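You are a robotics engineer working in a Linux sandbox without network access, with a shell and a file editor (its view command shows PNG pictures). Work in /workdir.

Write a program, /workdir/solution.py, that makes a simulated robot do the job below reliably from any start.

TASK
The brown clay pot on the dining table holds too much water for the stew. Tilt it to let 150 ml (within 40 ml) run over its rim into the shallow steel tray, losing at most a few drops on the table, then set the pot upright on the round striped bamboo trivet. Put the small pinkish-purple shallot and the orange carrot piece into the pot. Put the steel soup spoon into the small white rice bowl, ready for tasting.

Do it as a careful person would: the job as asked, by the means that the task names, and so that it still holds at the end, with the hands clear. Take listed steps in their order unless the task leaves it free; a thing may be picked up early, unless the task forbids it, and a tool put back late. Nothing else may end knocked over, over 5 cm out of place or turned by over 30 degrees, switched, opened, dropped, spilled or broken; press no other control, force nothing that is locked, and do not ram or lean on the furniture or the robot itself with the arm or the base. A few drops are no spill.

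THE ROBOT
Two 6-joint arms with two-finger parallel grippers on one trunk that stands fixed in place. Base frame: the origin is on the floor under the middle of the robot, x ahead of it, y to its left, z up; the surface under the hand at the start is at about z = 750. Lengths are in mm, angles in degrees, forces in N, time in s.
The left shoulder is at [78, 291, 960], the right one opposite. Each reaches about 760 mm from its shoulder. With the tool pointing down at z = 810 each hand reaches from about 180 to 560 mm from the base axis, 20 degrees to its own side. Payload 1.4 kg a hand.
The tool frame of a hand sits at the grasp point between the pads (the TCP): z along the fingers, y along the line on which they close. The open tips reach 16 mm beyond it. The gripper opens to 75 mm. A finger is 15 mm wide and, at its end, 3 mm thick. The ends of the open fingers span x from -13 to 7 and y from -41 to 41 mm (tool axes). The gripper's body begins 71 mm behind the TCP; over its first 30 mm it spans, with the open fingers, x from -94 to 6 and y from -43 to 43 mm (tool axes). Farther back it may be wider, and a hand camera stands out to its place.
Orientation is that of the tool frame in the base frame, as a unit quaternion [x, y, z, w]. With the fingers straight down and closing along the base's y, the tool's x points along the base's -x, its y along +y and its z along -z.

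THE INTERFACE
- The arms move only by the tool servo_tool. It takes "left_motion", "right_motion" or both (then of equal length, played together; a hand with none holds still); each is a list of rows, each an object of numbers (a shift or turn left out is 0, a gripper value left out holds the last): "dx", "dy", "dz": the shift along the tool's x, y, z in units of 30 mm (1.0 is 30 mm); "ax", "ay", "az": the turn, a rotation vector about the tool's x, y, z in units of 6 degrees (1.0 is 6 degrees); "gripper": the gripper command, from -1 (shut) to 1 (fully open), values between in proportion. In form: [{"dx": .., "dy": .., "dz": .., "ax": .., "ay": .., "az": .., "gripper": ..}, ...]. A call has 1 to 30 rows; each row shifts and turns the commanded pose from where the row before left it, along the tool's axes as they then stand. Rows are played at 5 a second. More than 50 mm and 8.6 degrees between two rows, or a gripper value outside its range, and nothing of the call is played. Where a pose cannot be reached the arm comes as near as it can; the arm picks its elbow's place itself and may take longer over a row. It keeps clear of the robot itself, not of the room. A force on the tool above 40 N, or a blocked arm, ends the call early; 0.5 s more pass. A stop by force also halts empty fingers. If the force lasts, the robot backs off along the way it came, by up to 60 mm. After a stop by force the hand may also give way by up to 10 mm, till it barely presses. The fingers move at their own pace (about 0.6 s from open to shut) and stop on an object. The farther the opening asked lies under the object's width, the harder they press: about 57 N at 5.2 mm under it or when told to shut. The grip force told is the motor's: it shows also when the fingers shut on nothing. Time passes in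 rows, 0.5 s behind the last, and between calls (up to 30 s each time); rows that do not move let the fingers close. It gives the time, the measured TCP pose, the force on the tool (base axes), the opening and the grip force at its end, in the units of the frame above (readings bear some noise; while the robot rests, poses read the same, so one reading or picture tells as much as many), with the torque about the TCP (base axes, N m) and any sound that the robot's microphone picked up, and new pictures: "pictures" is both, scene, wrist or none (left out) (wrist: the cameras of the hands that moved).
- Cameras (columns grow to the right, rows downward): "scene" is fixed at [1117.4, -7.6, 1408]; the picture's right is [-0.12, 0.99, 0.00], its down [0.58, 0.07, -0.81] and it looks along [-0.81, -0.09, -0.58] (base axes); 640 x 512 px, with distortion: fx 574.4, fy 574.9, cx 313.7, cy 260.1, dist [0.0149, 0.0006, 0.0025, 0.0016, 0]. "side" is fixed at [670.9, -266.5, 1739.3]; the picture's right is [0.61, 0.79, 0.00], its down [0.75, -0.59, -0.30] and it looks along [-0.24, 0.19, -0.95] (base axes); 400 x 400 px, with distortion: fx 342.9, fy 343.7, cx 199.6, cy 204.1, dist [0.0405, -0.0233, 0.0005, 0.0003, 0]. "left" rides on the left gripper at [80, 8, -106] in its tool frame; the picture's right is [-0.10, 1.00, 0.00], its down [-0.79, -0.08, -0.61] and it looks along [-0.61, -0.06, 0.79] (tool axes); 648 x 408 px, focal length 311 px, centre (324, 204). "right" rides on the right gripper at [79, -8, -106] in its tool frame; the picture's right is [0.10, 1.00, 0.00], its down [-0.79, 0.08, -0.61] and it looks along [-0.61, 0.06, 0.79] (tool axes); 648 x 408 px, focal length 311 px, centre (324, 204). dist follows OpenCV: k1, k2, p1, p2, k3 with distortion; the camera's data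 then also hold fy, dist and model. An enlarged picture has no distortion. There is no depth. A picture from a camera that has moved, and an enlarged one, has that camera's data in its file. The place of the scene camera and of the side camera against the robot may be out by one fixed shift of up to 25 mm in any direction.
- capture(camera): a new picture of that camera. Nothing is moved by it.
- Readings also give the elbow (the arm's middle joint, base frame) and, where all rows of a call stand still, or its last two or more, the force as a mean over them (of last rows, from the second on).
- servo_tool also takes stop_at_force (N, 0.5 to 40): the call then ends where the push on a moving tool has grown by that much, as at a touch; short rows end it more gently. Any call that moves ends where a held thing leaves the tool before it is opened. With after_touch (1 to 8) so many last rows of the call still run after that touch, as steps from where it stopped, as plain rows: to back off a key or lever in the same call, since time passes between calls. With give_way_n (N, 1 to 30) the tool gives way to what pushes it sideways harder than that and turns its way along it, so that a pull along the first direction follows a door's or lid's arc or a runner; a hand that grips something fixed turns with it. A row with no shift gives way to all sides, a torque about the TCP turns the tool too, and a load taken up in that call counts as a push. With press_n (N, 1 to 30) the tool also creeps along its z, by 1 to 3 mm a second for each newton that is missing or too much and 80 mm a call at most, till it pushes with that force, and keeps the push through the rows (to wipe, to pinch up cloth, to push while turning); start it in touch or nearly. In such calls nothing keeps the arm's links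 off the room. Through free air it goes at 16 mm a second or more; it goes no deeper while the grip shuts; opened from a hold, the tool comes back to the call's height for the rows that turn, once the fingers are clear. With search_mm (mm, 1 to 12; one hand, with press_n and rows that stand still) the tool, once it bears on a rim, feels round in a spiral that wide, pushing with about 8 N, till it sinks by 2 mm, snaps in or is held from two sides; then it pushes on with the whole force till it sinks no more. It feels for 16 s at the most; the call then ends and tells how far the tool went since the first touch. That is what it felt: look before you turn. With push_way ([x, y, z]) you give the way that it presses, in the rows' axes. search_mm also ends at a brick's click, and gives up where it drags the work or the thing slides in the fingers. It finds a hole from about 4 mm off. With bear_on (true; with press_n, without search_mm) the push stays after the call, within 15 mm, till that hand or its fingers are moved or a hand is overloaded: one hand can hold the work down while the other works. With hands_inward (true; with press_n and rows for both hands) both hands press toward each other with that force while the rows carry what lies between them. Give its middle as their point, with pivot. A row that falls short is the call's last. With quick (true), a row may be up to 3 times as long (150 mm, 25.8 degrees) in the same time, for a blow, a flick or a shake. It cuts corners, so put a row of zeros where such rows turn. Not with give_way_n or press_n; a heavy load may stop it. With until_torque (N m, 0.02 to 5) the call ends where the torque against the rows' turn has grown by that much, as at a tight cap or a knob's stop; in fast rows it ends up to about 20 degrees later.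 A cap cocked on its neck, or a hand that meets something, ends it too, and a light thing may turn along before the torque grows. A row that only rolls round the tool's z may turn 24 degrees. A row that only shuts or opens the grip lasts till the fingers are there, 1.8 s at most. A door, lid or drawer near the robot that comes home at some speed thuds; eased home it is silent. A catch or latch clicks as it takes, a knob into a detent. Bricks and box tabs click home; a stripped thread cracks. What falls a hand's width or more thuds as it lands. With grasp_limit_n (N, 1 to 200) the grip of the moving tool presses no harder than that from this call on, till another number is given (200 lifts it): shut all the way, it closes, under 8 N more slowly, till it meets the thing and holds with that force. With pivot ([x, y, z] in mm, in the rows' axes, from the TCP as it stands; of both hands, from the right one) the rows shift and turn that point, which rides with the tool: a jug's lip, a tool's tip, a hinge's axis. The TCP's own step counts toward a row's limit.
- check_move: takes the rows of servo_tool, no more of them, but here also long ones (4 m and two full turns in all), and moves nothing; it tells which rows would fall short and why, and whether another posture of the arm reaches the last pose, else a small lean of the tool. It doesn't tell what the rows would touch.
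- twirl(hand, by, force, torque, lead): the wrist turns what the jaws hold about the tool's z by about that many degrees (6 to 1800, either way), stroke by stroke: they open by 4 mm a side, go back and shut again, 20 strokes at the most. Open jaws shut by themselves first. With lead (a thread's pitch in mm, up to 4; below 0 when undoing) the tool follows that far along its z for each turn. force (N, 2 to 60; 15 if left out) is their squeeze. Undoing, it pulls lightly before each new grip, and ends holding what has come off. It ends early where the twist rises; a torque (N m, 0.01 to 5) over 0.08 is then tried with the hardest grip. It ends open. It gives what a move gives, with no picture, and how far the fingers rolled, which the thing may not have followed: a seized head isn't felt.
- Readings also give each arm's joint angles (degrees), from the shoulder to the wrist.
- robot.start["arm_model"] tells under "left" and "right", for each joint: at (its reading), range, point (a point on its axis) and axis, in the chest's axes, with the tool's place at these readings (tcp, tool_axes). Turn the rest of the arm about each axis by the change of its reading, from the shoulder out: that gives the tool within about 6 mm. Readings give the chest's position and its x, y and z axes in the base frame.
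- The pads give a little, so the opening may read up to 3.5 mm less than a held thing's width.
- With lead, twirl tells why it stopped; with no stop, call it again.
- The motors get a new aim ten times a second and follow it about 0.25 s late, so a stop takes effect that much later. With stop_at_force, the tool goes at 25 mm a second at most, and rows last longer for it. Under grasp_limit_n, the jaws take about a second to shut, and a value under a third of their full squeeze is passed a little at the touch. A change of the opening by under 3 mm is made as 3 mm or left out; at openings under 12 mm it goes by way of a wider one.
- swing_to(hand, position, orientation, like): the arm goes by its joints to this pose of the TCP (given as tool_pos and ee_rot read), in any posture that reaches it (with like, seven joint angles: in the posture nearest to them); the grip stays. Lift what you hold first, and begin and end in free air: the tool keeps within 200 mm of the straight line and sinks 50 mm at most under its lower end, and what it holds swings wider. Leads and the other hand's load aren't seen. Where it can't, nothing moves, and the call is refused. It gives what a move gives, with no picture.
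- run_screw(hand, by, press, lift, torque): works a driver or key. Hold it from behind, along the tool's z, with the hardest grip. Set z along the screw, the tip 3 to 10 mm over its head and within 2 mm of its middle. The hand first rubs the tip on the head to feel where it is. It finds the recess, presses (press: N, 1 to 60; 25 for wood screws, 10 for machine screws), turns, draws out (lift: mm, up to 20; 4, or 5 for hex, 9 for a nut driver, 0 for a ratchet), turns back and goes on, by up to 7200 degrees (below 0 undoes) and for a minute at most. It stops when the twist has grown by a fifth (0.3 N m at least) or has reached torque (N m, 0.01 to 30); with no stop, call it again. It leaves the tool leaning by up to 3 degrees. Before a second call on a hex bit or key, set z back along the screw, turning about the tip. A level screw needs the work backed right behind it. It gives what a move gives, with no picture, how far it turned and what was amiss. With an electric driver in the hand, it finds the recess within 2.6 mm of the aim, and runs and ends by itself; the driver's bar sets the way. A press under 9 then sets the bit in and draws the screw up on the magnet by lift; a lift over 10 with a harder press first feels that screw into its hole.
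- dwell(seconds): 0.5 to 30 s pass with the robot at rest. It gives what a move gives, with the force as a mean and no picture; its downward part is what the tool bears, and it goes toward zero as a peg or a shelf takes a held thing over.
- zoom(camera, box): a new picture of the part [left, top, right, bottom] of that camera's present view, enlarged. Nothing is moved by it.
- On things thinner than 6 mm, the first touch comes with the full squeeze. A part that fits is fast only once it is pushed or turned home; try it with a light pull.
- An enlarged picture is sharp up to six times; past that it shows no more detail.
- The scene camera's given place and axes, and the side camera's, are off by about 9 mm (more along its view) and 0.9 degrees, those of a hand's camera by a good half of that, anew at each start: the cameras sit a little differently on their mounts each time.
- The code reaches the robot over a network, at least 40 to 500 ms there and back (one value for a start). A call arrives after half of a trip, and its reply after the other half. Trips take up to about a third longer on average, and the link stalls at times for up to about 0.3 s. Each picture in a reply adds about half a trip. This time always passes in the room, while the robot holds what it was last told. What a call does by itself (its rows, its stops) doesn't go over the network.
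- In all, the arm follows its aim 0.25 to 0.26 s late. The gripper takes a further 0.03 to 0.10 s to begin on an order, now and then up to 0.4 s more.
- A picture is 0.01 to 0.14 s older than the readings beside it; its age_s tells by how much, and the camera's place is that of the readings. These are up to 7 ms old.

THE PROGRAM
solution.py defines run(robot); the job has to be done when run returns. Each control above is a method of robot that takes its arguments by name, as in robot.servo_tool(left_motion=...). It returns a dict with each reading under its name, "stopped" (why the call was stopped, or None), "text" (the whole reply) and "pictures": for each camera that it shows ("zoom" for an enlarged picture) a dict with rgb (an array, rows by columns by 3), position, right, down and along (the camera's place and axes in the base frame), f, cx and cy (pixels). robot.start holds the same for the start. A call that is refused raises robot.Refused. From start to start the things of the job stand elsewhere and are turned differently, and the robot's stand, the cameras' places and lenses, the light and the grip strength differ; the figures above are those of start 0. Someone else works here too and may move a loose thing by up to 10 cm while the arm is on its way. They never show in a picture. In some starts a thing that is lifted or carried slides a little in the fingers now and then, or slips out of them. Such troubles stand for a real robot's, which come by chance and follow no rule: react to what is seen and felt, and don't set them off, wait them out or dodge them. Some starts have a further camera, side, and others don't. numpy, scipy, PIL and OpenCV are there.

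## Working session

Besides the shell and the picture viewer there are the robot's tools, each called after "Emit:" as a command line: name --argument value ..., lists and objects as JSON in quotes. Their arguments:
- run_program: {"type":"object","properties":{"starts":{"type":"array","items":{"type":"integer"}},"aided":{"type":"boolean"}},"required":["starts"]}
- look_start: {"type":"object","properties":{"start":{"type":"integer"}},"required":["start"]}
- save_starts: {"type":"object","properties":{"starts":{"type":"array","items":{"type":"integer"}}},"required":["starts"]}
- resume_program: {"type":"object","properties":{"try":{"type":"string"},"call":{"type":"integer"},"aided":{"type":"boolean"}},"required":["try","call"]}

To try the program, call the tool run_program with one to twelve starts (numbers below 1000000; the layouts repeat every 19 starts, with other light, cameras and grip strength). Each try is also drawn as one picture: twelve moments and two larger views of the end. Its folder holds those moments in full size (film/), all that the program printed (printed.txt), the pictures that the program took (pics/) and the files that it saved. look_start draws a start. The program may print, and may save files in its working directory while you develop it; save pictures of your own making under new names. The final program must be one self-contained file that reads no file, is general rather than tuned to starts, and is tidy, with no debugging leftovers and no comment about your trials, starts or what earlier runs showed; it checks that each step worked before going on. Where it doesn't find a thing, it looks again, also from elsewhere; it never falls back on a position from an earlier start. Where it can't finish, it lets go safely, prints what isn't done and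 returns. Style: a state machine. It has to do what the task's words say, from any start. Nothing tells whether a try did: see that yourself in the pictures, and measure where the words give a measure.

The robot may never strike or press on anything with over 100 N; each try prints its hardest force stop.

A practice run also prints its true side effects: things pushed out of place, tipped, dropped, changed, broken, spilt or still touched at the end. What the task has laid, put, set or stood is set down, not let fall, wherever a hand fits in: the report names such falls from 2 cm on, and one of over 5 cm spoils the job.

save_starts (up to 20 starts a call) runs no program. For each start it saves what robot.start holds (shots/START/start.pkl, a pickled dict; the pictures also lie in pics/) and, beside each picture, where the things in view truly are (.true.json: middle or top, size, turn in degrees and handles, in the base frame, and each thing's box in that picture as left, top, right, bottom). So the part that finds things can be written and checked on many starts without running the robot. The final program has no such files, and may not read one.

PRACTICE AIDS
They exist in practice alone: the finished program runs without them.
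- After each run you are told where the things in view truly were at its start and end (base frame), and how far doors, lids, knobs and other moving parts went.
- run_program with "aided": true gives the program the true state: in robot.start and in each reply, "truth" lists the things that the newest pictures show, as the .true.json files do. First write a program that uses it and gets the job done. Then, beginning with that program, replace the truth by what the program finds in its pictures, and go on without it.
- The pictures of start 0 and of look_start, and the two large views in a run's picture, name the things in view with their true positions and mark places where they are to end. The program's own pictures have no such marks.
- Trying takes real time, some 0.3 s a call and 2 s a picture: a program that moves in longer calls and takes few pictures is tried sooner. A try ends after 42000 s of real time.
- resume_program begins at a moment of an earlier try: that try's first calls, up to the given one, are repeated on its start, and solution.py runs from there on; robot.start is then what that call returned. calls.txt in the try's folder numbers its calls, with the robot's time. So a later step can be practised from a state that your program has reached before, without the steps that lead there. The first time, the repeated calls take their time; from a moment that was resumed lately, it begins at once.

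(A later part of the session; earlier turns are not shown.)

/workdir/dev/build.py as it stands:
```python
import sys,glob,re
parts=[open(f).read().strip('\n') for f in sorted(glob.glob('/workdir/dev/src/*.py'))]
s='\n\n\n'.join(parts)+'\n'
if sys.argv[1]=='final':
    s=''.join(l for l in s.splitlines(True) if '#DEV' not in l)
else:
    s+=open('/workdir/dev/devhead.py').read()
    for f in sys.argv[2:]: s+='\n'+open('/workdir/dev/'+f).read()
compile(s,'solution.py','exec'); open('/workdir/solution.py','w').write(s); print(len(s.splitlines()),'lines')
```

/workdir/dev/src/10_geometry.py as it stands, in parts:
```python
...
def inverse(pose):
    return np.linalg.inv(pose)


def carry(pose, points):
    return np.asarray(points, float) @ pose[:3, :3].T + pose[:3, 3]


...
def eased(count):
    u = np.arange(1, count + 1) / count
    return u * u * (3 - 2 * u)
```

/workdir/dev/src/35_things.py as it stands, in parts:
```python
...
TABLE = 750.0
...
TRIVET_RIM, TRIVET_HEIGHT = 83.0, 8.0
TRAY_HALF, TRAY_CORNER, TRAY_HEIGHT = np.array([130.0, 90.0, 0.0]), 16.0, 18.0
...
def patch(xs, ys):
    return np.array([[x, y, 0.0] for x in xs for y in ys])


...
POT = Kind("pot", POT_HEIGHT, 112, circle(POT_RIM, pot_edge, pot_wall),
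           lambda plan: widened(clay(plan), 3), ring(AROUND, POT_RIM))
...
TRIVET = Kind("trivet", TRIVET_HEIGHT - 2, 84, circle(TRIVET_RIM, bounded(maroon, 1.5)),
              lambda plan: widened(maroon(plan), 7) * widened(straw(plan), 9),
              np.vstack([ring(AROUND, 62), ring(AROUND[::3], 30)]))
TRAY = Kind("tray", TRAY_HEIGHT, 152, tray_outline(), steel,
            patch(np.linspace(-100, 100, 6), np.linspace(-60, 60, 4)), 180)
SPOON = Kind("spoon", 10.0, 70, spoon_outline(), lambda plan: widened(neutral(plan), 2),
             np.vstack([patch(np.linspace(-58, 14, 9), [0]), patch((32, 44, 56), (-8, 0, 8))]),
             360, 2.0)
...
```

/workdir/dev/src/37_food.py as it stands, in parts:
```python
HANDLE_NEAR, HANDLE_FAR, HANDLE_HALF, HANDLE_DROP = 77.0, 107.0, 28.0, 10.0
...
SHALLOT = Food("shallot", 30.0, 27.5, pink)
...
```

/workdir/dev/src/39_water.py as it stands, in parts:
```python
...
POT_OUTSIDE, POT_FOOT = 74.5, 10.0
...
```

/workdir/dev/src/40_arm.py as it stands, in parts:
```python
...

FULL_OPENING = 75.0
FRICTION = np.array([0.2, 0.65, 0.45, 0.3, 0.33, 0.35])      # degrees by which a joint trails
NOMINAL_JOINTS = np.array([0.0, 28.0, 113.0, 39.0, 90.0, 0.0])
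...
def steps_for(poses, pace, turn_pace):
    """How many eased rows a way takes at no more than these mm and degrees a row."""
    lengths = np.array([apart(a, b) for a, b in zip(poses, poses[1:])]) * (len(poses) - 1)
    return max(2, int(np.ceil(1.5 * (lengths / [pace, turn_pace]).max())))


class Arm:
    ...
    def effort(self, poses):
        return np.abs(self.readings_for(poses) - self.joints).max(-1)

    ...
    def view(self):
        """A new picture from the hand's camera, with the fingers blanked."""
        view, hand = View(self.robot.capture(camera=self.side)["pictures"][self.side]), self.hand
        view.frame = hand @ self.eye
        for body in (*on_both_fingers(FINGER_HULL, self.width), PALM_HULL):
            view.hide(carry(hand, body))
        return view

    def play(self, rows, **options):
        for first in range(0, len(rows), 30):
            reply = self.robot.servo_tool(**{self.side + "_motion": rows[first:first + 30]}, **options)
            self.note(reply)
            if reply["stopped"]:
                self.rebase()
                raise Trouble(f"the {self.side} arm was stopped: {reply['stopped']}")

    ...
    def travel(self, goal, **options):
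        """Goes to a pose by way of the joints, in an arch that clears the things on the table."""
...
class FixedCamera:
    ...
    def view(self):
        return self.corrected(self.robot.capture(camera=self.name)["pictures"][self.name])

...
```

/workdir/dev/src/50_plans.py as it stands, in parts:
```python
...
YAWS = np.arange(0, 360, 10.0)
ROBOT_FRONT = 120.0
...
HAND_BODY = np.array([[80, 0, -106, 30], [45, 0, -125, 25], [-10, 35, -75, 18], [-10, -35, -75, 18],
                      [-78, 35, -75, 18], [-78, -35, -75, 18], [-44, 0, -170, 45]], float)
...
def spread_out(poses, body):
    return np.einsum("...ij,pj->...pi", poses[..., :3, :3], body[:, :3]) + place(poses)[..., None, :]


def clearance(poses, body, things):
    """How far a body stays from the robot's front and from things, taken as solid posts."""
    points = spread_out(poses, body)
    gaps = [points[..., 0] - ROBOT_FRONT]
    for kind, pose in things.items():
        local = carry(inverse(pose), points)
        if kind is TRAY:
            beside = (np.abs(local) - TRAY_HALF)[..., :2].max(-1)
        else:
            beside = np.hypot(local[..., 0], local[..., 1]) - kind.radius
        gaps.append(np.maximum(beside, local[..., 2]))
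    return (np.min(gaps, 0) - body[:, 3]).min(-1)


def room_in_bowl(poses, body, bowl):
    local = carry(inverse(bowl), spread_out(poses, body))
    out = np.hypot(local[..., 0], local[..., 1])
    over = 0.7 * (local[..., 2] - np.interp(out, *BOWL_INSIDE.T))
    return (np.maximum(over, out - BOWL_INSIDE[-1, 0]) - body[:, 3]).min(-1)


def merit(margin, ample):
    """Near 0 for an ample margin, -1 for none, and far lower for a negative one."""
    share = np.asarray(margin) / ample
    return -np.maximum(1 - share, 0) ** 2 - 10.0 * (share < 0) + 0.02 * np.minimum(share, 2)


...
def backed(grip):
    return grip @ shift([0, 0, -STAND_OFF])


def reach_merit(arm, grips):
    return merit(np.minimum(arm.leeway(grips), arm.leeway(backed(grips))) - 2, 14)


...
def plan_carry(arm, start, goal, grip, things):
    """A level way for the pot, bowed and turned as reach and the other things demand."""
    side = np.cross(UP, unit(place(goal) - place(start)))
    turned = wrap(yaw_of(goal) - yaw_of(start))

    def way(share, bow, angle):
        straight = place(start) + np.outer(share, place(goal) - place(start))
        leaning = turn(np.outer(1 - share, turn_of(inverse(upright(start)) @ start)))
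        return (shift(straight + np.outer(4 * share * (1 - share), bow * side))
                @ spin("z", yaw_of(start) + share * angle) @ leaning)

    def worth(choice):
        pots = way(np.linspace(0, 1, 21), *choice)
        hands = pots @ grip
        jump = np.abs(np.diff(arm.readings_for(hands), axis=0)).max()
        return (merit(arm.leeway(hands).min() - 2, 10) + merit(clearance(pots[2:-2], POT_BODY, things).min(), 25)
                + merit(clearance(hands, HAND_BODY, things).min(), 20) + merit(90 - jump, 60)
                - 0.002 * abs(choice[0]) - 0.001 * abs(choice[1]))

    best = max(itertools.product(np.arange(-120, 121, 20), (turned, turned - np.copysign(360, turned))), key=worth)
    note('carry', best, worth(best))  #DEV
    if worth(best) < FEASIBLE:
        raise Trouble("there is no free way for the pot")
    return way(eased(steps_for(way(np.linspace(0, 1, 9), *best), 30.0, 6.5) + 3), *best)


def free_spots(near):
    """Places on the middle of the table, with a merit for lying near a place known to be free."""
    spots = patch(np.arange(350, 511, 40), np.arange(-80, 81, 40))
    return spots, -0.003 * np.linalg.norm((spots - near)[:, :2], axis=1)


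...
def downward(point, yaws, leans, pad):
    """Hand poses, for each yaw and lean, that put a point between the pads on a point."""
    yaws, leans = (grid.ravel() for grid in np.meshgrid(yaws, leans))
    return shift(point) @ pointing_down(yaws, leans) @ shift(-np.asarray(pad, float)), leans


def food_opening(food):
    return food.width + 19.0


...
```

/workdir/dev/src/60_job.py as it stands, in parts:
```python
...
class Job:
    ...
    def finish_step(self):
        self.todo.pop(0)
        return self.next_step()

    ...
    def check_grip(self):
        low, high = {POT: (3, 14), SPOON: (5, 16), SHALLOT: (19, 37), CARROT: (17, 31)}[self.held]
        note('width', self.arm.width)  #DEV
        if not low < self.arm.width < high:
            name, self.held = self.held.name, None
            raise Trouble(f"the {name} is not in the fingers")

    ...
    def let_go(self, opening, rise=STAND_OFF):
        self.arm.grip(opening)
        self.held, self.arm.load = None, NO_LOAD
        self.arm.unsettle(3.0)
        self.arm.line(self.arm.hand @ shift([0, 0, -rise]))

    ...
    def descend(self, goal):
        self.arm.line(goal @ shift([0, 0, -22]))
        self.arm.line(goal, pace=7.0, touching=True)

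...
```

```bash
cd /workdir/dev; python3 - <<'E'
s=open('src/50_plans.py').read()
old=s[s.index('def clearance'):s.index('def room_in_bowl')]
new='''def beside(kind, local):
    """How far points, in a thing's frame, are from its footprint."""
    def box(half):
        return np.linalg.norm(np.maximum(np.abs(local[..., :2]) - half, 0), axis=-1)

    out = np.hypot(local[..., 0], local[..., 1])
    if kind is POT:
        return np.minimum(out - POT_OUTSIDE, np.maximum(box((HANDLE_FAR, HANDLE_HALF)), local[..., 2] + HANDLE_DROP))
    return box(TRAY_HALF[:2]) if kind is TRAY else box((68, 18)) if kind is SPOON else out - kind.radius


def clearance(poses, body, things):
    """How far a body stays from the robot's front and from things, taken as solid."""
    points = spread_out(poses, body)
    gaps = [points[..., 0] - ROBOT_FRONT]
    for kind, pose in things.items():
        local = carry(inverse(pose), points)
        gaps.append(np.hypot(np.maximum(beside(kind, local), 0), np.maximum(local[..., 2], 0)))
    return (np.min(gaps, 0) - body[:, 3]).min(-1)


'''
s=s.replace(old,new)
s=s.replace('''    spots = patch(np.arange(350, 511, 40), np.arange(-80, 81, 40))
''','''    spots = np.vstack([near * [1, 1, 0], patch(np.arange(330, 531, 40), np.arange(-80, 81, 40))])
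''')
open('src/50_plans.py','w').write(s)
E
python3 t20.py
```

```text
0 right lean 20 lip 270 pour 0.08 dirs -160..-60 stand 0.12 rows 22 23 t 0.1 0.0  | -0.64/30 -0.56/30 -0.08/15 | left 8 0.11 -0.26 
1 right lean 35 lip 450 pour 0.08 dirs 70..120 stand -0.22 rows 20 34 t 0.1 0.0  | -0.33/8 -0.23/0 -0.13/0 | left 8 0.12 -0.10 
2 right lean 35 lip 270 pour 0.07 dirs -140..-60 stand -0.33 rows 22 26 t 0.1 0.0  | -0.82/22 -0.57/30 -0.10/15 | left 0 0.11 0.00 
3 right lean 20 lip 270 pour 0.08 dirs -120..-50 stand -115.67 rows 27 27 t 0.1 0.0 RELAY [529.  37. 810.] left 0.12 | -0.82/22 -0.57/30 -0.12/0 | left 0 0.01 0.01 
4 right lean 20 lip 450 pour 0.08 dirs 70..140 stand 0.12 rows 20 33 t 0.1 0.0  | -0.36/8 -0.21/0 -0.12/0 | left 8 0.12 -0.07 
5 right lean 20 lip 270 pour 0.07 dirs 60..160 stand 0.12 rows 21 34 t 0.1 0.0  | -0.32/8 -0.19/0 -0.22/0 | left 0 -0.24 -0.39 
6 right lean 20 lip 270 pour 0.08 dirs 50..140 stand 0.12 rows 24 32 t 0.1 0.0  | -0.32/8 -0.19/0 -0.09/0 | left 0 0.10 0.01 
7 right lean 30 lip 450 pour 0.08 dirs 70..100 stand 0.09 rows 20 36 t 0.1 0.0  | -0.65/30 -0.56/30 -0.07/22 | right 8 0.12 -369.94 [450.   0. 760.] left -0.16 t 0.2
8 right lean 20 lip 270 pour 0.08 dirs 60..160 stand 0.12 rows 23 33 t 0.1 0.0  | -0.32/8 -0.20/0 -0.12/0 | left 15 0.11 -0.51 
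9 right lean 30 lip 270 pour 0.07 dirs -140..-50 stand 0.10 rows 22 27 t 0.1 0.0  | -0.38/8 -0.24/15 -0.12/0 | left 0 0.12 0.01 
10 right lean 20 lip 450 pour 0.07 dirs -180..170 stand 0.10 rows 19 30 t 0.1 0.0  | -0.39/8 -0.23/15 -0.10/0 | left 0 0.12 0.01 
11 right lean 30 lip 450 pour 0.08 dirs -130..-50 stand 0.11 rows 28 29 t 0.1 0.0  | -0.64/30 -0.55/30 -0.09/22 | left 8 0.11 -0.27 
12 right lean 25 lip 270 pour 0.08 dirs -100..-60 stand 0.10 rows 24 29 t 0.1 0.0  | -0.36/8 -0.21/0 -0.12/0 | left 8 0.11 -0.08 
13 right lean 20 lip 450 pour 0.08 dirs 70..140 stand 0.10 rows 20 32 t 0.1 0.0  | -0.36/8 -0.21/0 -0.13/0 | left 8 0.12 -0.08 
14 right lean 20 lip 270 pour 0.06 dirs -170..130 stand 0.10 rows 21 32 t 0.1 0.0  | -0.30/8 -0.19/0 -0.28/0 | left 0 0.11 -0.00 
15 right lean 20 lip 465 pour 0.08 dirs -150..-70 stand -0.03 rows 31 44 t 0.1 0.0  | -0.32/8 -0.19/0 -0.08/0 | left 8 -0.10 -0.04 
16 right lean 35 lip 450 pour 0.07 dirs -140..-60 stand 0.11 rows 15 25 t 0.1 0.0  | -0.82/22 -0.57/30 -0.09/22 | left 0 0.10 0.01 
17 right lean 20 lip 450 pour 0.08 dirs -150..-60 stand 0.11 rows 22 27 t 0.1 0.0  | -0.51/8 -0.22/15 -0.09/0 | left 0 0.10 0.01 
18 right lean 20 lip 270 pour 0.08 dirs -140..-60 stand 0.12 rows 27 27 t 0.1 0.0  | -0.48/8 -0.25/15 -0.10/0 | left 0 0.10 0.01 
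```

```bash
cd /workdir/dev; python3 - <<'E'
s=open('src/50_plans.py').read()
s=s.replace('''    return way(eased(steps_for(way(np.linspace(0, 1, 9), *best), 30.0, 6.5) + 3), *best)
''','''    count = steps_for(way(np.linspace(0, 1, 9), *best), 36.0, 7.5) + 3
    return way(eased(count) if count <= CALL_ROWS else np.r_[0.6 * eased(CALL_ROWS), 0.6 + 0.4 * eased(20)], *best)
''')
open('src/50_plans.py','w').write(s)
s=open('src/40_arm.py').read()
s=s.replace('FULL_OPENING = 75.0\n','FULL_OPENING, CALL_ROWS = 75.0, 30\n').replace('range(0, len(rows), 30)','range(0, len(rows), CALL_ROWS)').replace('first + 30]','first + CALL_ROWS]')
open('src/40_arm.py','w').write(s)
E
cat > dry.py <<'E'
WATCH=('shallot','carrot piece','soup spoon')
def setup(job,robot):
    # the food is laid back into the bowl's neighbourhood-free spot, so that the water stays at rest
    job.todo=job.todo[2:]
    def drop():
        food=job.held; spot=np.r_[job.things[TRIVET][:2,3],TABLE+TRIVET_HEIGHT+food.width/2+3]+[0,25 if food is SHALLOT else -25,0]
        g,_=downward(spot,YAWS,(0,8,15),(-3,0,8)); m=reach_merit(job.arm,g)+merit(clearance(g,HAND_BODY,job.things),20)-0.002*job.arm.effort(g)
        goal=g[m.argmax()]; job.arm.travel(backed(goal)); job.arm.view(); job.descend(goal); job.check_grip(); job.let_go(food_opening(food)); job.arm.view()
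        return job.finish_step()
    drop.__name__='drop'; job.drop_food=drop
E
python3 build.py dev dry.py
```

```text
1807 lines
```

Emit:
run_program --starts '[0,1,2,5,7,8]' --aided true

```text
start 0: the program ran to its end; ended at 112 s after 68 calls; force stops 0; side effects: none; picture: runs/006_start0/film.png
truly, at the start (base frame, mm): clay pot middle [539.0, -16.0, 780.0], turned 78.0 degrees; steel tray middle [429.0, -312.0, 759.0], turned -64.0 degrees; bamboo trivet middle [340.0, 140.0, 754.0], turned 1.0 degrees; shallot middle [566.0, 220.0, 778.0], turned 79.0 degrees; carrot piece middle [570.0, 179.0, 775.0], turned 90.0 degrees; soup spoon middle [368.0, -60.0, 754.0], turned -45.0 degrees; rice bowl middle [570.0, 190.0, 782.0], turned 90.0 degrees; yellow mango middle [370.0, 400.0, 778.0], turned 160.0 degrees
truly, at the end (base frame, mm): clay pot middle [539.0, -16.0, 780.0], turned 78.0 degrees; steel tray middle [429.0, -312.0, 759.0], turned -64.0 degrees; bamboo trivet middle [340.0, 140.0, 754.0], turned 1.0 degrees; shallot middle [330.0, 175.0, 772.0], turned 120.0 degrees; carrot piece middle [325.0, 130.0, 770.0], turned 121.0 degrees; soup spoon middle [573.0, 170.0, 794.0], turned 100.0 degrees; rice bowl middle [570.0, 195.0, 782.0], turned 95.0 degrees; yellow mango middle [370.0, 400.0, 778.0], turned 160.0 degrees; yellow mango middle [360.0, 680.0, 778.0], turned 100.0 degrees; knotted fruit bag middle [493.0, 670.0, 790.0], turned 89.0 degrees; dinner plate middle [530.0, 470.0, 760.0], turned 90.0 degrees
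The job is done.

start 1: the program ran to its end; ended at 111 s after 67 calls; force stops 0; side effects: none; picture: runs/006_start1/film.png
truly, at the start (base frame, mm): clay pot middle [505.0, 77.0, 780.0], turned -2.0 degrees; steel tray middle [562.0, -172.0, 759.0], turned 24.0 degrees; bamboo trivet middle [302.0, 298.0, 754.0], turned 112.0 degrees; shallot middle [516.0, 320.0, 778.0], turned 79.0 degrees; carrot piece middle [520.0, 279.0, 775.0], turned 90.0 degrees; soup spoon middle [302.0, 60.0, 754.0], turned -37.0 degrees; rice bowl middle [520.0, 290.0, 782.0], turned 90.0 degrees; yellow mango middle [320.0, 500.0, 778.0], turned 160.0 degrees; dinner plate middle [480.0, 570.0, 760.0], turned 90.0 degrees
truly, at the end (base frame, mm): clay pot middle [505.0, 77.0, 780.0], turned -2.0 degrees; steel tray middle [562.0, -172.0, 759.0], turned 24.0 degrees; bamboo trivet middle [302.0, 298.0, 754.0], turned 112.0 degrees; shallot middle [277.0, 330.0, 771.0], turned 10.0 degrees; carrot piece middle [291.0, 278.0, 770.0], turned 20.0 degrees; soup spoon middle [530.0, 315.0, 796.0], turned -110.0 degrees; rice bowl middle [520.0, 290.0, 782.0], turned 90.0 degrees; yellow mango middle [320.0, 500.0, 778.0], turned 160.0 degrees; dinner plate middle [480.0, 570.0, 760.0], turned 90.0 degrees; yellow mango middle [310.0, 780.0, 778.0], turned 100.0 degrees; knotted fruit bag middle [443.0, 770.0, 790.0], turned 89.0 degrees
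The job is done.

start 2: the program ran to its end; ended at 81 s after 66 calls; force stops 0; side effects: none; picture: runs/006_start2/film.png
truly, at the start (base frame, mm): clay pot middle [520.0, 40.0, 780.0], turned 90.0 degrees; steel tray middle [463.0, -247.0, 759.0], turned 63.0 degrees; bamboo trivet middle [373.0, 265.0, 754.0], turned 161.0 degrees; shallot middle [566.0, 270.0, 778.0], turned 79.0 degrees; carrot piece middle [570.0, 229.0, 775.0], turned 90.0 degrees; soup spoon middle [375.0, 78.0, 754.0], turned 134.0 degrees; rice bowl middle [570.0, 240.0, 782.0], turned 90.0 degrees; yellow mango middle [370.0, 450.0, 778.0], turned 160.0 degrees; dinner plate middle [530.0, 520.0, 760.0], turned 90.0 degrees
truly, at the end (base frame, mm): clay pot middle [520.0, 40.0, 780.0], turned 90.0 degrees; steel tray middle [463.0, -247.0, 759.0], turned 63.0 degrees; bamboo trivet middle [373.0, 265.0, 754.0], turned 161.0 degrees; shallot middle [361.0, 277.0, 771.0], turned 134.0 degrees; carrot piece middle [368.0, 235.0, 770.0], turned 140.0 degrees; soup spoon middle [595.0, 234.0, 795.0], turned 160.0 degrees; rice bowl middle [570.0, 242.0, 782.0], turned 89.0 degrees; yellow mango middle [370.0, 450.0, 778.0], turned 160.0 degrees; dinner plate middle [530.0, 520.0, 760.0], turned 90.0 degrees
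The job is done.

start 5: the program ran to its end; ended at 24 s after 86 calls; force stops 0; side effects: none; picture: runs/006_start5/film.png
truly, at the start (base frame, mm): clay pot middle [444.0, -9.0, 780.0], turned -158.0 degrees; steel tray middle [422.0, -286.0, 759.0], turned 86.0 degrees; bamboo trivet middle [267.0, 223.0, 754.0], turned -9.0 degrees; shallot middle [466.0, 220.0, 778.0], turned 79.0 degrees; carrot piece middle [470.0, 179.0, 775.0], turned 90.0 degrees; soup spoon middle [232.0, -125.0, 754.0], turned -39.0 degrees; rice bowl middle [470.0, 190.0, 782.0], turned 90.0 degrees; yellow mango middle [270.0, 400.0, 778.0], turned 160.0 degrees; dinner plate middle [430.0, 470.0, 760.0], turned 90.0 degrees
truly, at the end (base frame, mm): clay pot middle [444.0, -9.0, 780.0], turned -158.0 degrees; steel tray middle [422.0, -286.0, 759.0], turned 86.0 degrees; bamboo trivet middle [267.0, 223.0, 754.0], turned -9.0 degrees; shallot middle [466.0, 220.0, 778.0], turned 79.0 degrees; carrot piece middle [470.0, 179.0, 775.0], turned 90.0 degrees; soup spoon middle [232.0, -125.0, 754.0], turned -39.0 degrees; rice bowl middle [470.0, 190.0, 782.0], turned 90.0 degrees; yellow mango middle [270.0, 400.0, 778.0], turned 160.0 degrees; yellow mango middle [260.0, 680.0, 778.0], turned 100.0 degrees; knotted fruit bag middle [393.0, 670.0, 790.0], turned 89.0 degrees; dinner plate middle [430.0, 470.0, 760.0], turned 90.0 degrees; baby food flask middle [507.0, 790.0, 882.0], turned 90.0 degrees
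Trouble: the right hand cannot reach that far.
Trouble: the right hand cannot reach that far.
Trouble: the right hand cannot reach that far.
Trouble: the right hand cannot reach that far.
Trouble: the right hand cannot reach that far.
Trouble: the right hand cannot reach that far.
Trouble: the right hand cannot reach that far.
Not done: put the shallot into the pot; put the carrot piece into the pot; put the spoon into the rice bowl.

start 7: the program ran to its end; ended at 129 s after 83 calls; force stops 0; side effects: none; picture: runs/006_start7/film.png
truly, at the start (base frame, mm): clay pot middle [550.0, -11.0, 780.0], turned -15.0 degrees; steel tray middle [591.0, -260.0, 759.0], turned -90.0 degrees; bamboo trivet middle [393.0, 204.0, 754.0], turned 175.0 degrees; shallot middle [566.0, 220.0, 778.0], turned 79.0 degrees; carrot piece middle [570.0, 179.0, 775.0], turned 90.0 degrees; soup spoon middle [385.0, -187.0, 754.0], turned -145.0 degrees; rice bowl middle [570.0, 190.0, 782.0], turned 90.0 degrees; yellow mango middle [370.0, 400.0, 778.0], turned 160.0 degrees
truly, at the end (base frame, mm): clay pot middle [550.0, -11.0, 780.0], turned -15.0 degrees; steel tray middle [591.0, -260.0, 759.0], turned -90.0 degrees; bamboo trivet middle [393.0, 204.0, 754.0], turned 175.0 degrees; shallot middle [405.0, 235.0, 772.0], turned 96.0 degrees; carrot piece middle [399.0, 189.0, 770.0], turned 120.0 degrees; soup spoon middle [586.0, 216.0, 796.0], turned -121.0 degrees; rice bowl middle [569.0, 191.0, 782.0], turned 93.0 degrees; yellow mango middle [370.0, 400.0, 778.0], turned 160.0 degrees; yellow mango middle [360.0, 680.0, 778.0], turned 100.0 degrees; knotted fruit bag middle [493.0, 670.0, 790.0], turned 89.0 degrees; dinner plate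 middle [530.0, 470.0, 760.0], turned 90.0 degrees
The job is done.

start 8: the program ran to its end; ended at 103 s after 66 calls; force stops 0; side effects: none; picture: runs/006_start8/film.png
truly, at the start (base frame, mm): clay pot middle [375.0, 22.0, 780.0], turned -176.0 degrees; steel tray middle [424.0, -281.0, 759.0], turned -78.0 degrees; bamboo trivet middle [282.0, 208.0, 754.0], turned -83.0 degrees; shallot middle [466.0, 220.0, 778.0], turned 79.0 degrees; carrot piece middle [470.0, 179.0, 775.0], turned 90.0 degrees; soup spoon middle [251.0, -197.0, 754.0], turned 91.0 degrees; rice bowl middle [470.0, 190.0, 782.0], turned 90.0 degrees; yellow mango middle [270.0, 400.0, 778.0], turned 160.0 degrees; dinner plate middle [430.0, 470.0, 760.0], turned 90.0 degrees
truly, at the end (base frame, mm): clay pot middle [375.0, 22.0, 780.0], turned -176.0 degrees; steel tray middle [424.0, -281.0, 759.0], turned -78.0 degrees; bamboo trivet middle [282.0, 208.0, 754.0], turned -83.0 degrees; shallot middle [261.0, 231.0, 771.0], turned 125.0 degrees; carrot piece middle [271.0, 184.0, 770.0], turned 119.0 degrees; soup spoon middle [477.0, 168.0, 794.0], turned 92.0 degrees; rice bowl middle [471.0, 193.0, 782.0], turned 92.0 degrees; yellow mango middle [270.0, 400.0, 778.0], turned 160.0 degrees; knotted fruit bag middle [393.0, 670.0, 790.0], turned 89.0 degrees; dinner plate middle [430.0, 470.0, 760.0], turned 90.0 degrees
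The job is done.
```

```bash
cd /workdir/runs; grep -v '   \.' 006_start5/log.txt | grep -v truth | head -24 | cut -c1-170; echo; grep -v truth 006_start0/log.txt | cut -c1-190 | sed -n 14,200p
```

```text
0.0 #0 STATE survey
3.8 #1 moved right 15 short [-0.2  0.1  0.1 -0.1  0.1  0. ] miss [-1.  -0.9 -0.8] q [-50.  -0. 100.  70.  90.  -0.]
6.8 #2 moved left 12 short [ 0.2  0.1 -0.3  0.3 -0.4  0.2] miss [ 1.8 -1.3  0.9] q [-50.  -0. 100.  70.  90.  -0.]
6.8 #3 rough scene pot [450.4   2.2 827.2] 0.97 0.72
6.8 #4 zoomed [455.3  -2.9 839.3] 0.00 1.00
6.8 #5 rough side pot [457.9  17.3 791.5] 0.42 0.41
6.8 #6 zoomed [457.8  14.3 801.2] -0.10 0.97
6.8 #7 rough scene pot [454.9  -2.7 809.2] 0.99 0.72
6.8 #8 zoomed [455.3  -2.9 809.9] 0.00 1.00
6.8 #9 rough scene tray [ 434.7 -281.2  779. ] 0.89 0.83
6.8 #10 zoomed [ 430.8 -280.1  769.2] 85.13 0.97
6.8 #11 rough scene trivet [280.5 231.3 752.5] 0.04 0.64
6.8 #12 rough side trivet [278.7 246.6 761.9] 0.01 0.62
6.8 #13 rough scene trivet [280.8 231.3 752.6] 0.03 0.64
6.8 #14 rough side trivet [278.7 247.9 759.5] 0.01 0.62
6.8 #14 STATE recover
6.8 #14 STATE survey
6.8 #15 rough scene pot [455.3  -3.1 810.1] 0.98 0.72
6.8 #16 zoomed [455.2  -2.8 809.8] 0.00 1.00
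6.8 #17 rough side pot [458.3  18.1 796.4] 0.46 0.41
6.8 #18 zoomed [457.9  14.4 809.6] -0.01 0.97
6.8 #19 rough scene pot [454.5  -2.1 808.2] 0.96 0.72
6.8 #20 zoomed [455.3  -2.8 810.1] 0.00 1.00
6.8 #21 rough scene tray [ 434.8 -281.2  779.3] 0.89 0.83

7.5 #11 rough scene trivet [323.5 147.4 749.9] 0.23 0.51
7.5 #12 zoomed [328.4 146.6 754.3] -0.01 0.88
7.5 #13 rough scene rice bowl [558.1 198.6 812.6] 0.60 0.71
7.5 #14 zoomed [556.7 199.2 811.2] -0.00 0.92
7.5 #15 rough scene spoon [269.4   9.6 751.6] 0.53 0.53
7.5 #16 zoomed [272.7   7.2 752.9] -85.39 0.58
7.5 #17 rough side spoon [351.8 -59.2 762. ] 0.35 0.74
7.5 #18 zoomed [353.3 -58.8 762.9] -44.85 1.00
7.5 #18 STATE take_food
7.5 #19 rough scene rice bowl [557.9 198.6 812.5] 0.60 0.71
7.5 #20 zoomed [556.7 199.2 811.1] -0.00 0.93
7.5 #20 food grip -0.11
24.7 #21    . left [533.5 208.2 867.4] F [-2.3  1.4  0.3] w 47.10 0.10 
24.7 #21 moved left 18 short [ 0.1 -0.1  0.5  0.   0.3 -0.2] miss [-2.2  0.2 -1.6] q [11. 46. 65. 54. 87. -9.]
24.7 #22 look rice bowl [570.5 187.7 812.9] 1.00 0.61
24.7 #22 align left [-0.4 -1.3 -0.1] 0.40
24.7 #22 foods {'shallot': array([566.8, 213.8, 776.8]), 'carrot piece': array([570.2, 174.2, 775.5])}
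24.7 #22 food grip -0.62
28.6 #23    . left [556.9 250.  863.1] F [-1.3  0.3  0.7] w 47.10 0.00 
28.6 #23 moved left 11 short [-0.1  0.4 -0.4  0.2 -0.4 -0.1] miss [ 0.5 -0.1 -1.4] q [  4.  52.  54.  65.  71. -70.]
28.6 #24 look rice bowl [570.  189.1 812.6] 0.97 0.53
28.6 #24 align left [-0.1  0.5 -0.4] 0.40
28.6 #24 foods {'shallot': array([567.5, 213.5, 776.8]), 'carrot piece': array([569.8, 172.8, 775.5])}
28.6 #24 food grip -0.30
31.1 #25    . left [564.3 229.9 801.8] F [-1.1 -1.3  3.5] w 47.10 0.20 
31.1 #25 moved left 4 short [ 0.1  0.4 -0.4  0.   0.4  0.2] miss [ 1.   0.5 -1.7] q [  3.  57.  60.  55.  61. -76.]
33.1 #26    . left [566.8 219.4 781.5] F [-6.2  0.1  2.7] w 46.70 0.00 
33.1 #26 moved left 6 short [ 0.1  0.1 -0.2 -0.   0.4  0.2] miss [ 0.4  0.1 -0.5] q [  4.  60.  61.  52.  61. -75.]
35.6 #27    . left [567.3 218.4 778.9] F [-8.4  0.5  2. ] w 25.80 13.50 
35.6 #27 width 25.80
37.7 #28    . left [558.3 261.9 845.1] F [-0.1 -0.4 -3.6] w 25.80 13.70 
37.7 #28 moved left 6 short [ 0.1 -0.6 -0.4  0.3 -0.1  0.1] miss [ 2.  -1.4  7.3] q [ -0.  55.  54.  66.  61. -80.]
37.7 #28 width 25.80
37.7 #28 STATE drop
40.5 #29    . left [330.4 172.7 868.7] F [ 4.  -1.3  0.5] w 25.80 13.60 
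40.5 #29 moved left 9 short [ 0.3 -0.1  0.5 -0.1  0.4  0.5] miss [-2.3  0.6 -1.2] q [ 29.  19. 108.  52.  90. -22.]
42.8 #31    . left [327.8 172.7 803.6] F [-0.1  0.7  2.4] w 25.80 13.40 
42.8 #31 moved left 4 short [-0.2 -0.5  0.5 -0.4 -0.2 -0.2] miss [0.3 0.6 0.9] q [ 29.  27. 115.  39.  91. -22.]
44.7 #32    . left [328.4 173.  782.8] F [-1.1  0.5  1.4] w 25.80 13.50 
44.7 #32 moved left 5 short [ 0.  -0.1  0.3 -0.3  0.1 -0.1] miss [-0.3  0.3 -0.3] q [ 29.  29. 116.  35.  91. -22.]
44.7 #32 width 25.80
46.1 #33    . left [328.  173.4 782.2] F [1.2 0.5 1.5] w 47.10 0.10 
48.3 #34    . left [329.1 174.3 868.5] F [ 0.  -0.8 -1.6] w 47.10 0.10 
48.3 #34 moved left 6 short [ 0.1  0.2  0.  -0.  -0.1  0.1] miss [-0.8 -0.8 -1.3] q [ 29.  19. 109.  52.  91. -22.]
48.3 #35 STATE take_food
48.3 #36 rough scene rice bowl [559.7 204.4 812.6] 0.71 0.75
48.3 #37 zoomed [558.3 204.8 811.5] 0.00 0.99
48.3 #37 food grip -0.11
53.6 #38    . left [534.9 202.6 866.2] F [ 5.7 -1.2  0. ] w 42.90 0.00 
53.6 #38 moved left 10 short [-0.1 -0.   0.5  0.2  0.2 -0.2] miss [-3.   2.1 -2.1] q [12. 47. 64. 54. 94. 11.]
53.6 #39 look rice bowl [571.8 196.  814. ] 0.96 0.63
53.6 #39 align left [-0.1 -0.4  1. ] 0.10
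53.6 #39 foods {'carrot piece': array([574.1, 184.9, 775.5])}
53.6 #39 food grip -0.44
58.5 #40    . left [567.8 233.  854.7] F [-0.7 -1.4  0.5] w 42.90 0.00 
58.5 #40 moved left 17 short [-0.1  0.   0.2 -0.6 -0.2 -0.2] miss [ 1.9  0.1 -0.6] q [  3.  59.  46.  71.  62. -80.]
58.5 #41 look rice bowl [571.1 195.2 812.5] 0.92 0.63
58.5 #41 align left [ 0.2  0.6 -0.5] 0.70
58.5 #41 foods {'carrot piece': array([573.1, 178.8, 775.5])}
58.5 #41 food grip -0.27
61.0 #42    . left [571.1 195.7 800.2] F [-1.2 -0.2  1.9] w 42.90 0.00 
61.0 #42 moved left 5 short [ 0.1  0.1  0.  -0.1  0.2  0.2] miss [-0.1 -0.1 -1.3] q [  7.  59.  57.  54.  62. -71.]
63.0 #43    . left [571.5 184.  779.2] F [8.8 0.9 3.6] w 42.90 0.00 
63.0 #43 moved left 5 short [-0.  -0.1 -0.  -0.2  0.3 -0.1] miss [1.4 0.8 0.7] q [  8.  62.  57.  51.  62. -70.]
65.4 #44    . left [573.5 183.8 779. ] F [5.2 0.1 2.2] w 24.30 13.30 
65.4 #44 width 24.30
67.5 #45    . left [563.6 225.4 846.9] F [ 6.1 -0.5 -3.1] w 24.30 13.40 
67.5 #45 moved left 6 short [-0.1 -0.5 -0.2  0.1 -0.3 -0.4] miss [1.8 0.3 5.7] q [  4.  55.  54.  63.  62. -74.]
67.5 #45 width 24.30
67.5 #45 STATE drop
70.5 #46    . left [328.5 124.6 866.8] F [ 1.5 -1.3  0.4] w 24.30 13.10 
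70.5 #46 moved left 10 short [ 0.3  0.6 -0.7  0.5  0.4  0.2] miss [ 0.4 -1.  -0.3] q [ 37.  23. 102.  54.  90. -24.]
72.9 #48    . left [327.9 123.1 803.9] F [-1.4  2.9  1.6] w 24.30 13.20 
72.9 #48 moved left 4 short [-0.2  0.1 -0.1 -0.  -0.  -0.1] miss [ 1.   0.5 -0.4] q [ 37.  30. 108.  42.  91. -24.]
74.8 #49    . left [328.9 124.6 785.9] F [-2.2 -0.5  5.1] w 24.30 13.40 
74.8 #49 moved left 5 short [ 0.1  0.6  0.2 -0.9 -0.   0. ] miss [-0.  -0.9 -4.4] q [ 37.  33. 109.  38.  91. -24.]
74.8 #49 width 24.30
76.6 #50    . left [328.5 124.6 786.6] F [-1.1  1.   0. ] w 44.50 0.20 
78.9 #51    . left [329.2 124.9 872.1] F [ 1.   0.1 -2.2] w 44.50 0.10 
78.9 #51 moved left 6 short [ 0.1 -0.2  0.3 -0.4  0.   0.1] miss [-0.5 -0.7 -0.5] q [ 37.  24. 101.  56.  91. -24.]
78.9 #52 STATE take_spoon
78.9 #53 rough scene spoon [355.9 -52.5 756.5] 0.44 0.69
78.9 #54 zoomed [348.9 -53.2 750.8] -43.76 0.76
83.7 #55    . left [337.2 -39.8 849.8] F [-5.3  9.1 -0.6] w 34.60 0.00 
83.7 #55 moved left 7 short [ 0.1  0.2 -0.1  0.3 -0.1 -0.1] miss [-1.3  0.5 -0.9] q [51. 43. 73. 55. 92.  6.]
83.7 #56 look spoon [366.5 -63.7 763.5] 0.98 0.81
86.4 #57    . left [357.7 -57.  787.1] F [-6.7  6.   0.2] w 34.60 0.10 
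86.4 #57 moved left 5 short [-0.3  0.3 -0.3  0.2 -0.1 -0.2] miss [ 2.3  1.4 -0.6] q [50. 55. 68. 50. 92.  4.]
88.3 #58    . left [361.7 -58.5 769.9] F [-6.5  5.3  2.8] w 34.60 0.70 
88.3 #58 moved left 5 short [-0.1  0.6  0.1 -0.6  0.   0. ] miss [ 0.4  0.8 -5.2] q [50. 57. 67. 48. 91.  4.]
90.5 #59    . left [362.9 -59.5 769.9] F [-1.5 -0.3  3.9] w 10.30 27.50 
90.5 #59 width 10.30
92.6 #60    . left [363.3 -57.9 851.1] F [-1.8  1.5 -1.5] w 10.30 26.80 
92.6 #60 moved left 6 short [ 0.1 -0.7  0.4 -0.3 -0.   0.1] miss [-0.4 -1.7  3.8] q [50. 53. 57. 63. 91.  4.]
92.6 #60 width 10.30
92.6 #60 STATE lay_spoon
92.6 #60 width 10.30
99.1 #61    . left [570.9 193.9 884.6] F [-0.8 -0.7  0.5] w 10.30 27.30 
99.1 #61 moved left 28 short [-0.  -0.1 -0.4  0.4 -0.3  0.1] miss [ 0.2 -0.4  3.1] q [  1.  55.  51.  70.  70. 101.]
99.1 #62 look rice bowl [569.3 195.8 812.5] 0.92 0.56
99.1 #62 align left [-0.7  0.3 -0.5] 0.30
99.1 #62 width 10.30
101.6 #63    . left [572.9 172.6 831.5] F [-0.7  1.1  1.6] w 10.30 26.50 
101.6 #63 moved left 4 short [ 0.1  0.3  0.1 -0.1  0.1  0.1] miss [-0.7 -0.9 -2.9] q [  3.  57.  60.  57.  70. 103.]
103.7 #64    . left [573.4 164.  808.3] F [ 6.7  0.4 -0.1] w 10.30 26.60 
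103.7 #64 moved left 6 short [-0.   0.1 -0.2  0.1 -0.  -0. ] miss [ 0.1 -0.1 -0.2] q [  4.  59.  61.  53.  70. 104.]
103.7 #64 width 10.30
104.9 #65    . left [572.1 165.1 804.8] F [-10.5  -0.4   0.5] w 34.20 0.00 
107.1 #66    . left [566.5 194.9 883. ] F [-0.9  0.1 -1.9] w 34.20 0.10 
107.1 #66 moved left 6 short [-0.   0.  -0.3  0.2  0.  -0.2] miss [0.4 0.4 1.1] q [  1.  53.  55.  67.  70. 101.]
107.1 #66 STATE check_spoon
107.1 #67 look rice bowl [569.1 196.  813.2] 0.97 0.59
107.1 #67 align left [-0.1 -0.8  0.2] 0.60
107.1 #67 STATE clear_hands
111.9 #68    . left [228.6 507.  997.3] F [ 0.   1.4 -0.7] w 34.20 0.10 
111.9 #68 moved left 16 short [ 0.2  0.2  0.  -0.2  0.2  0.1] miss [ 0.9  0.6 -1.1] q [-50.  -1. 101.  70.  91.  -1.]
```

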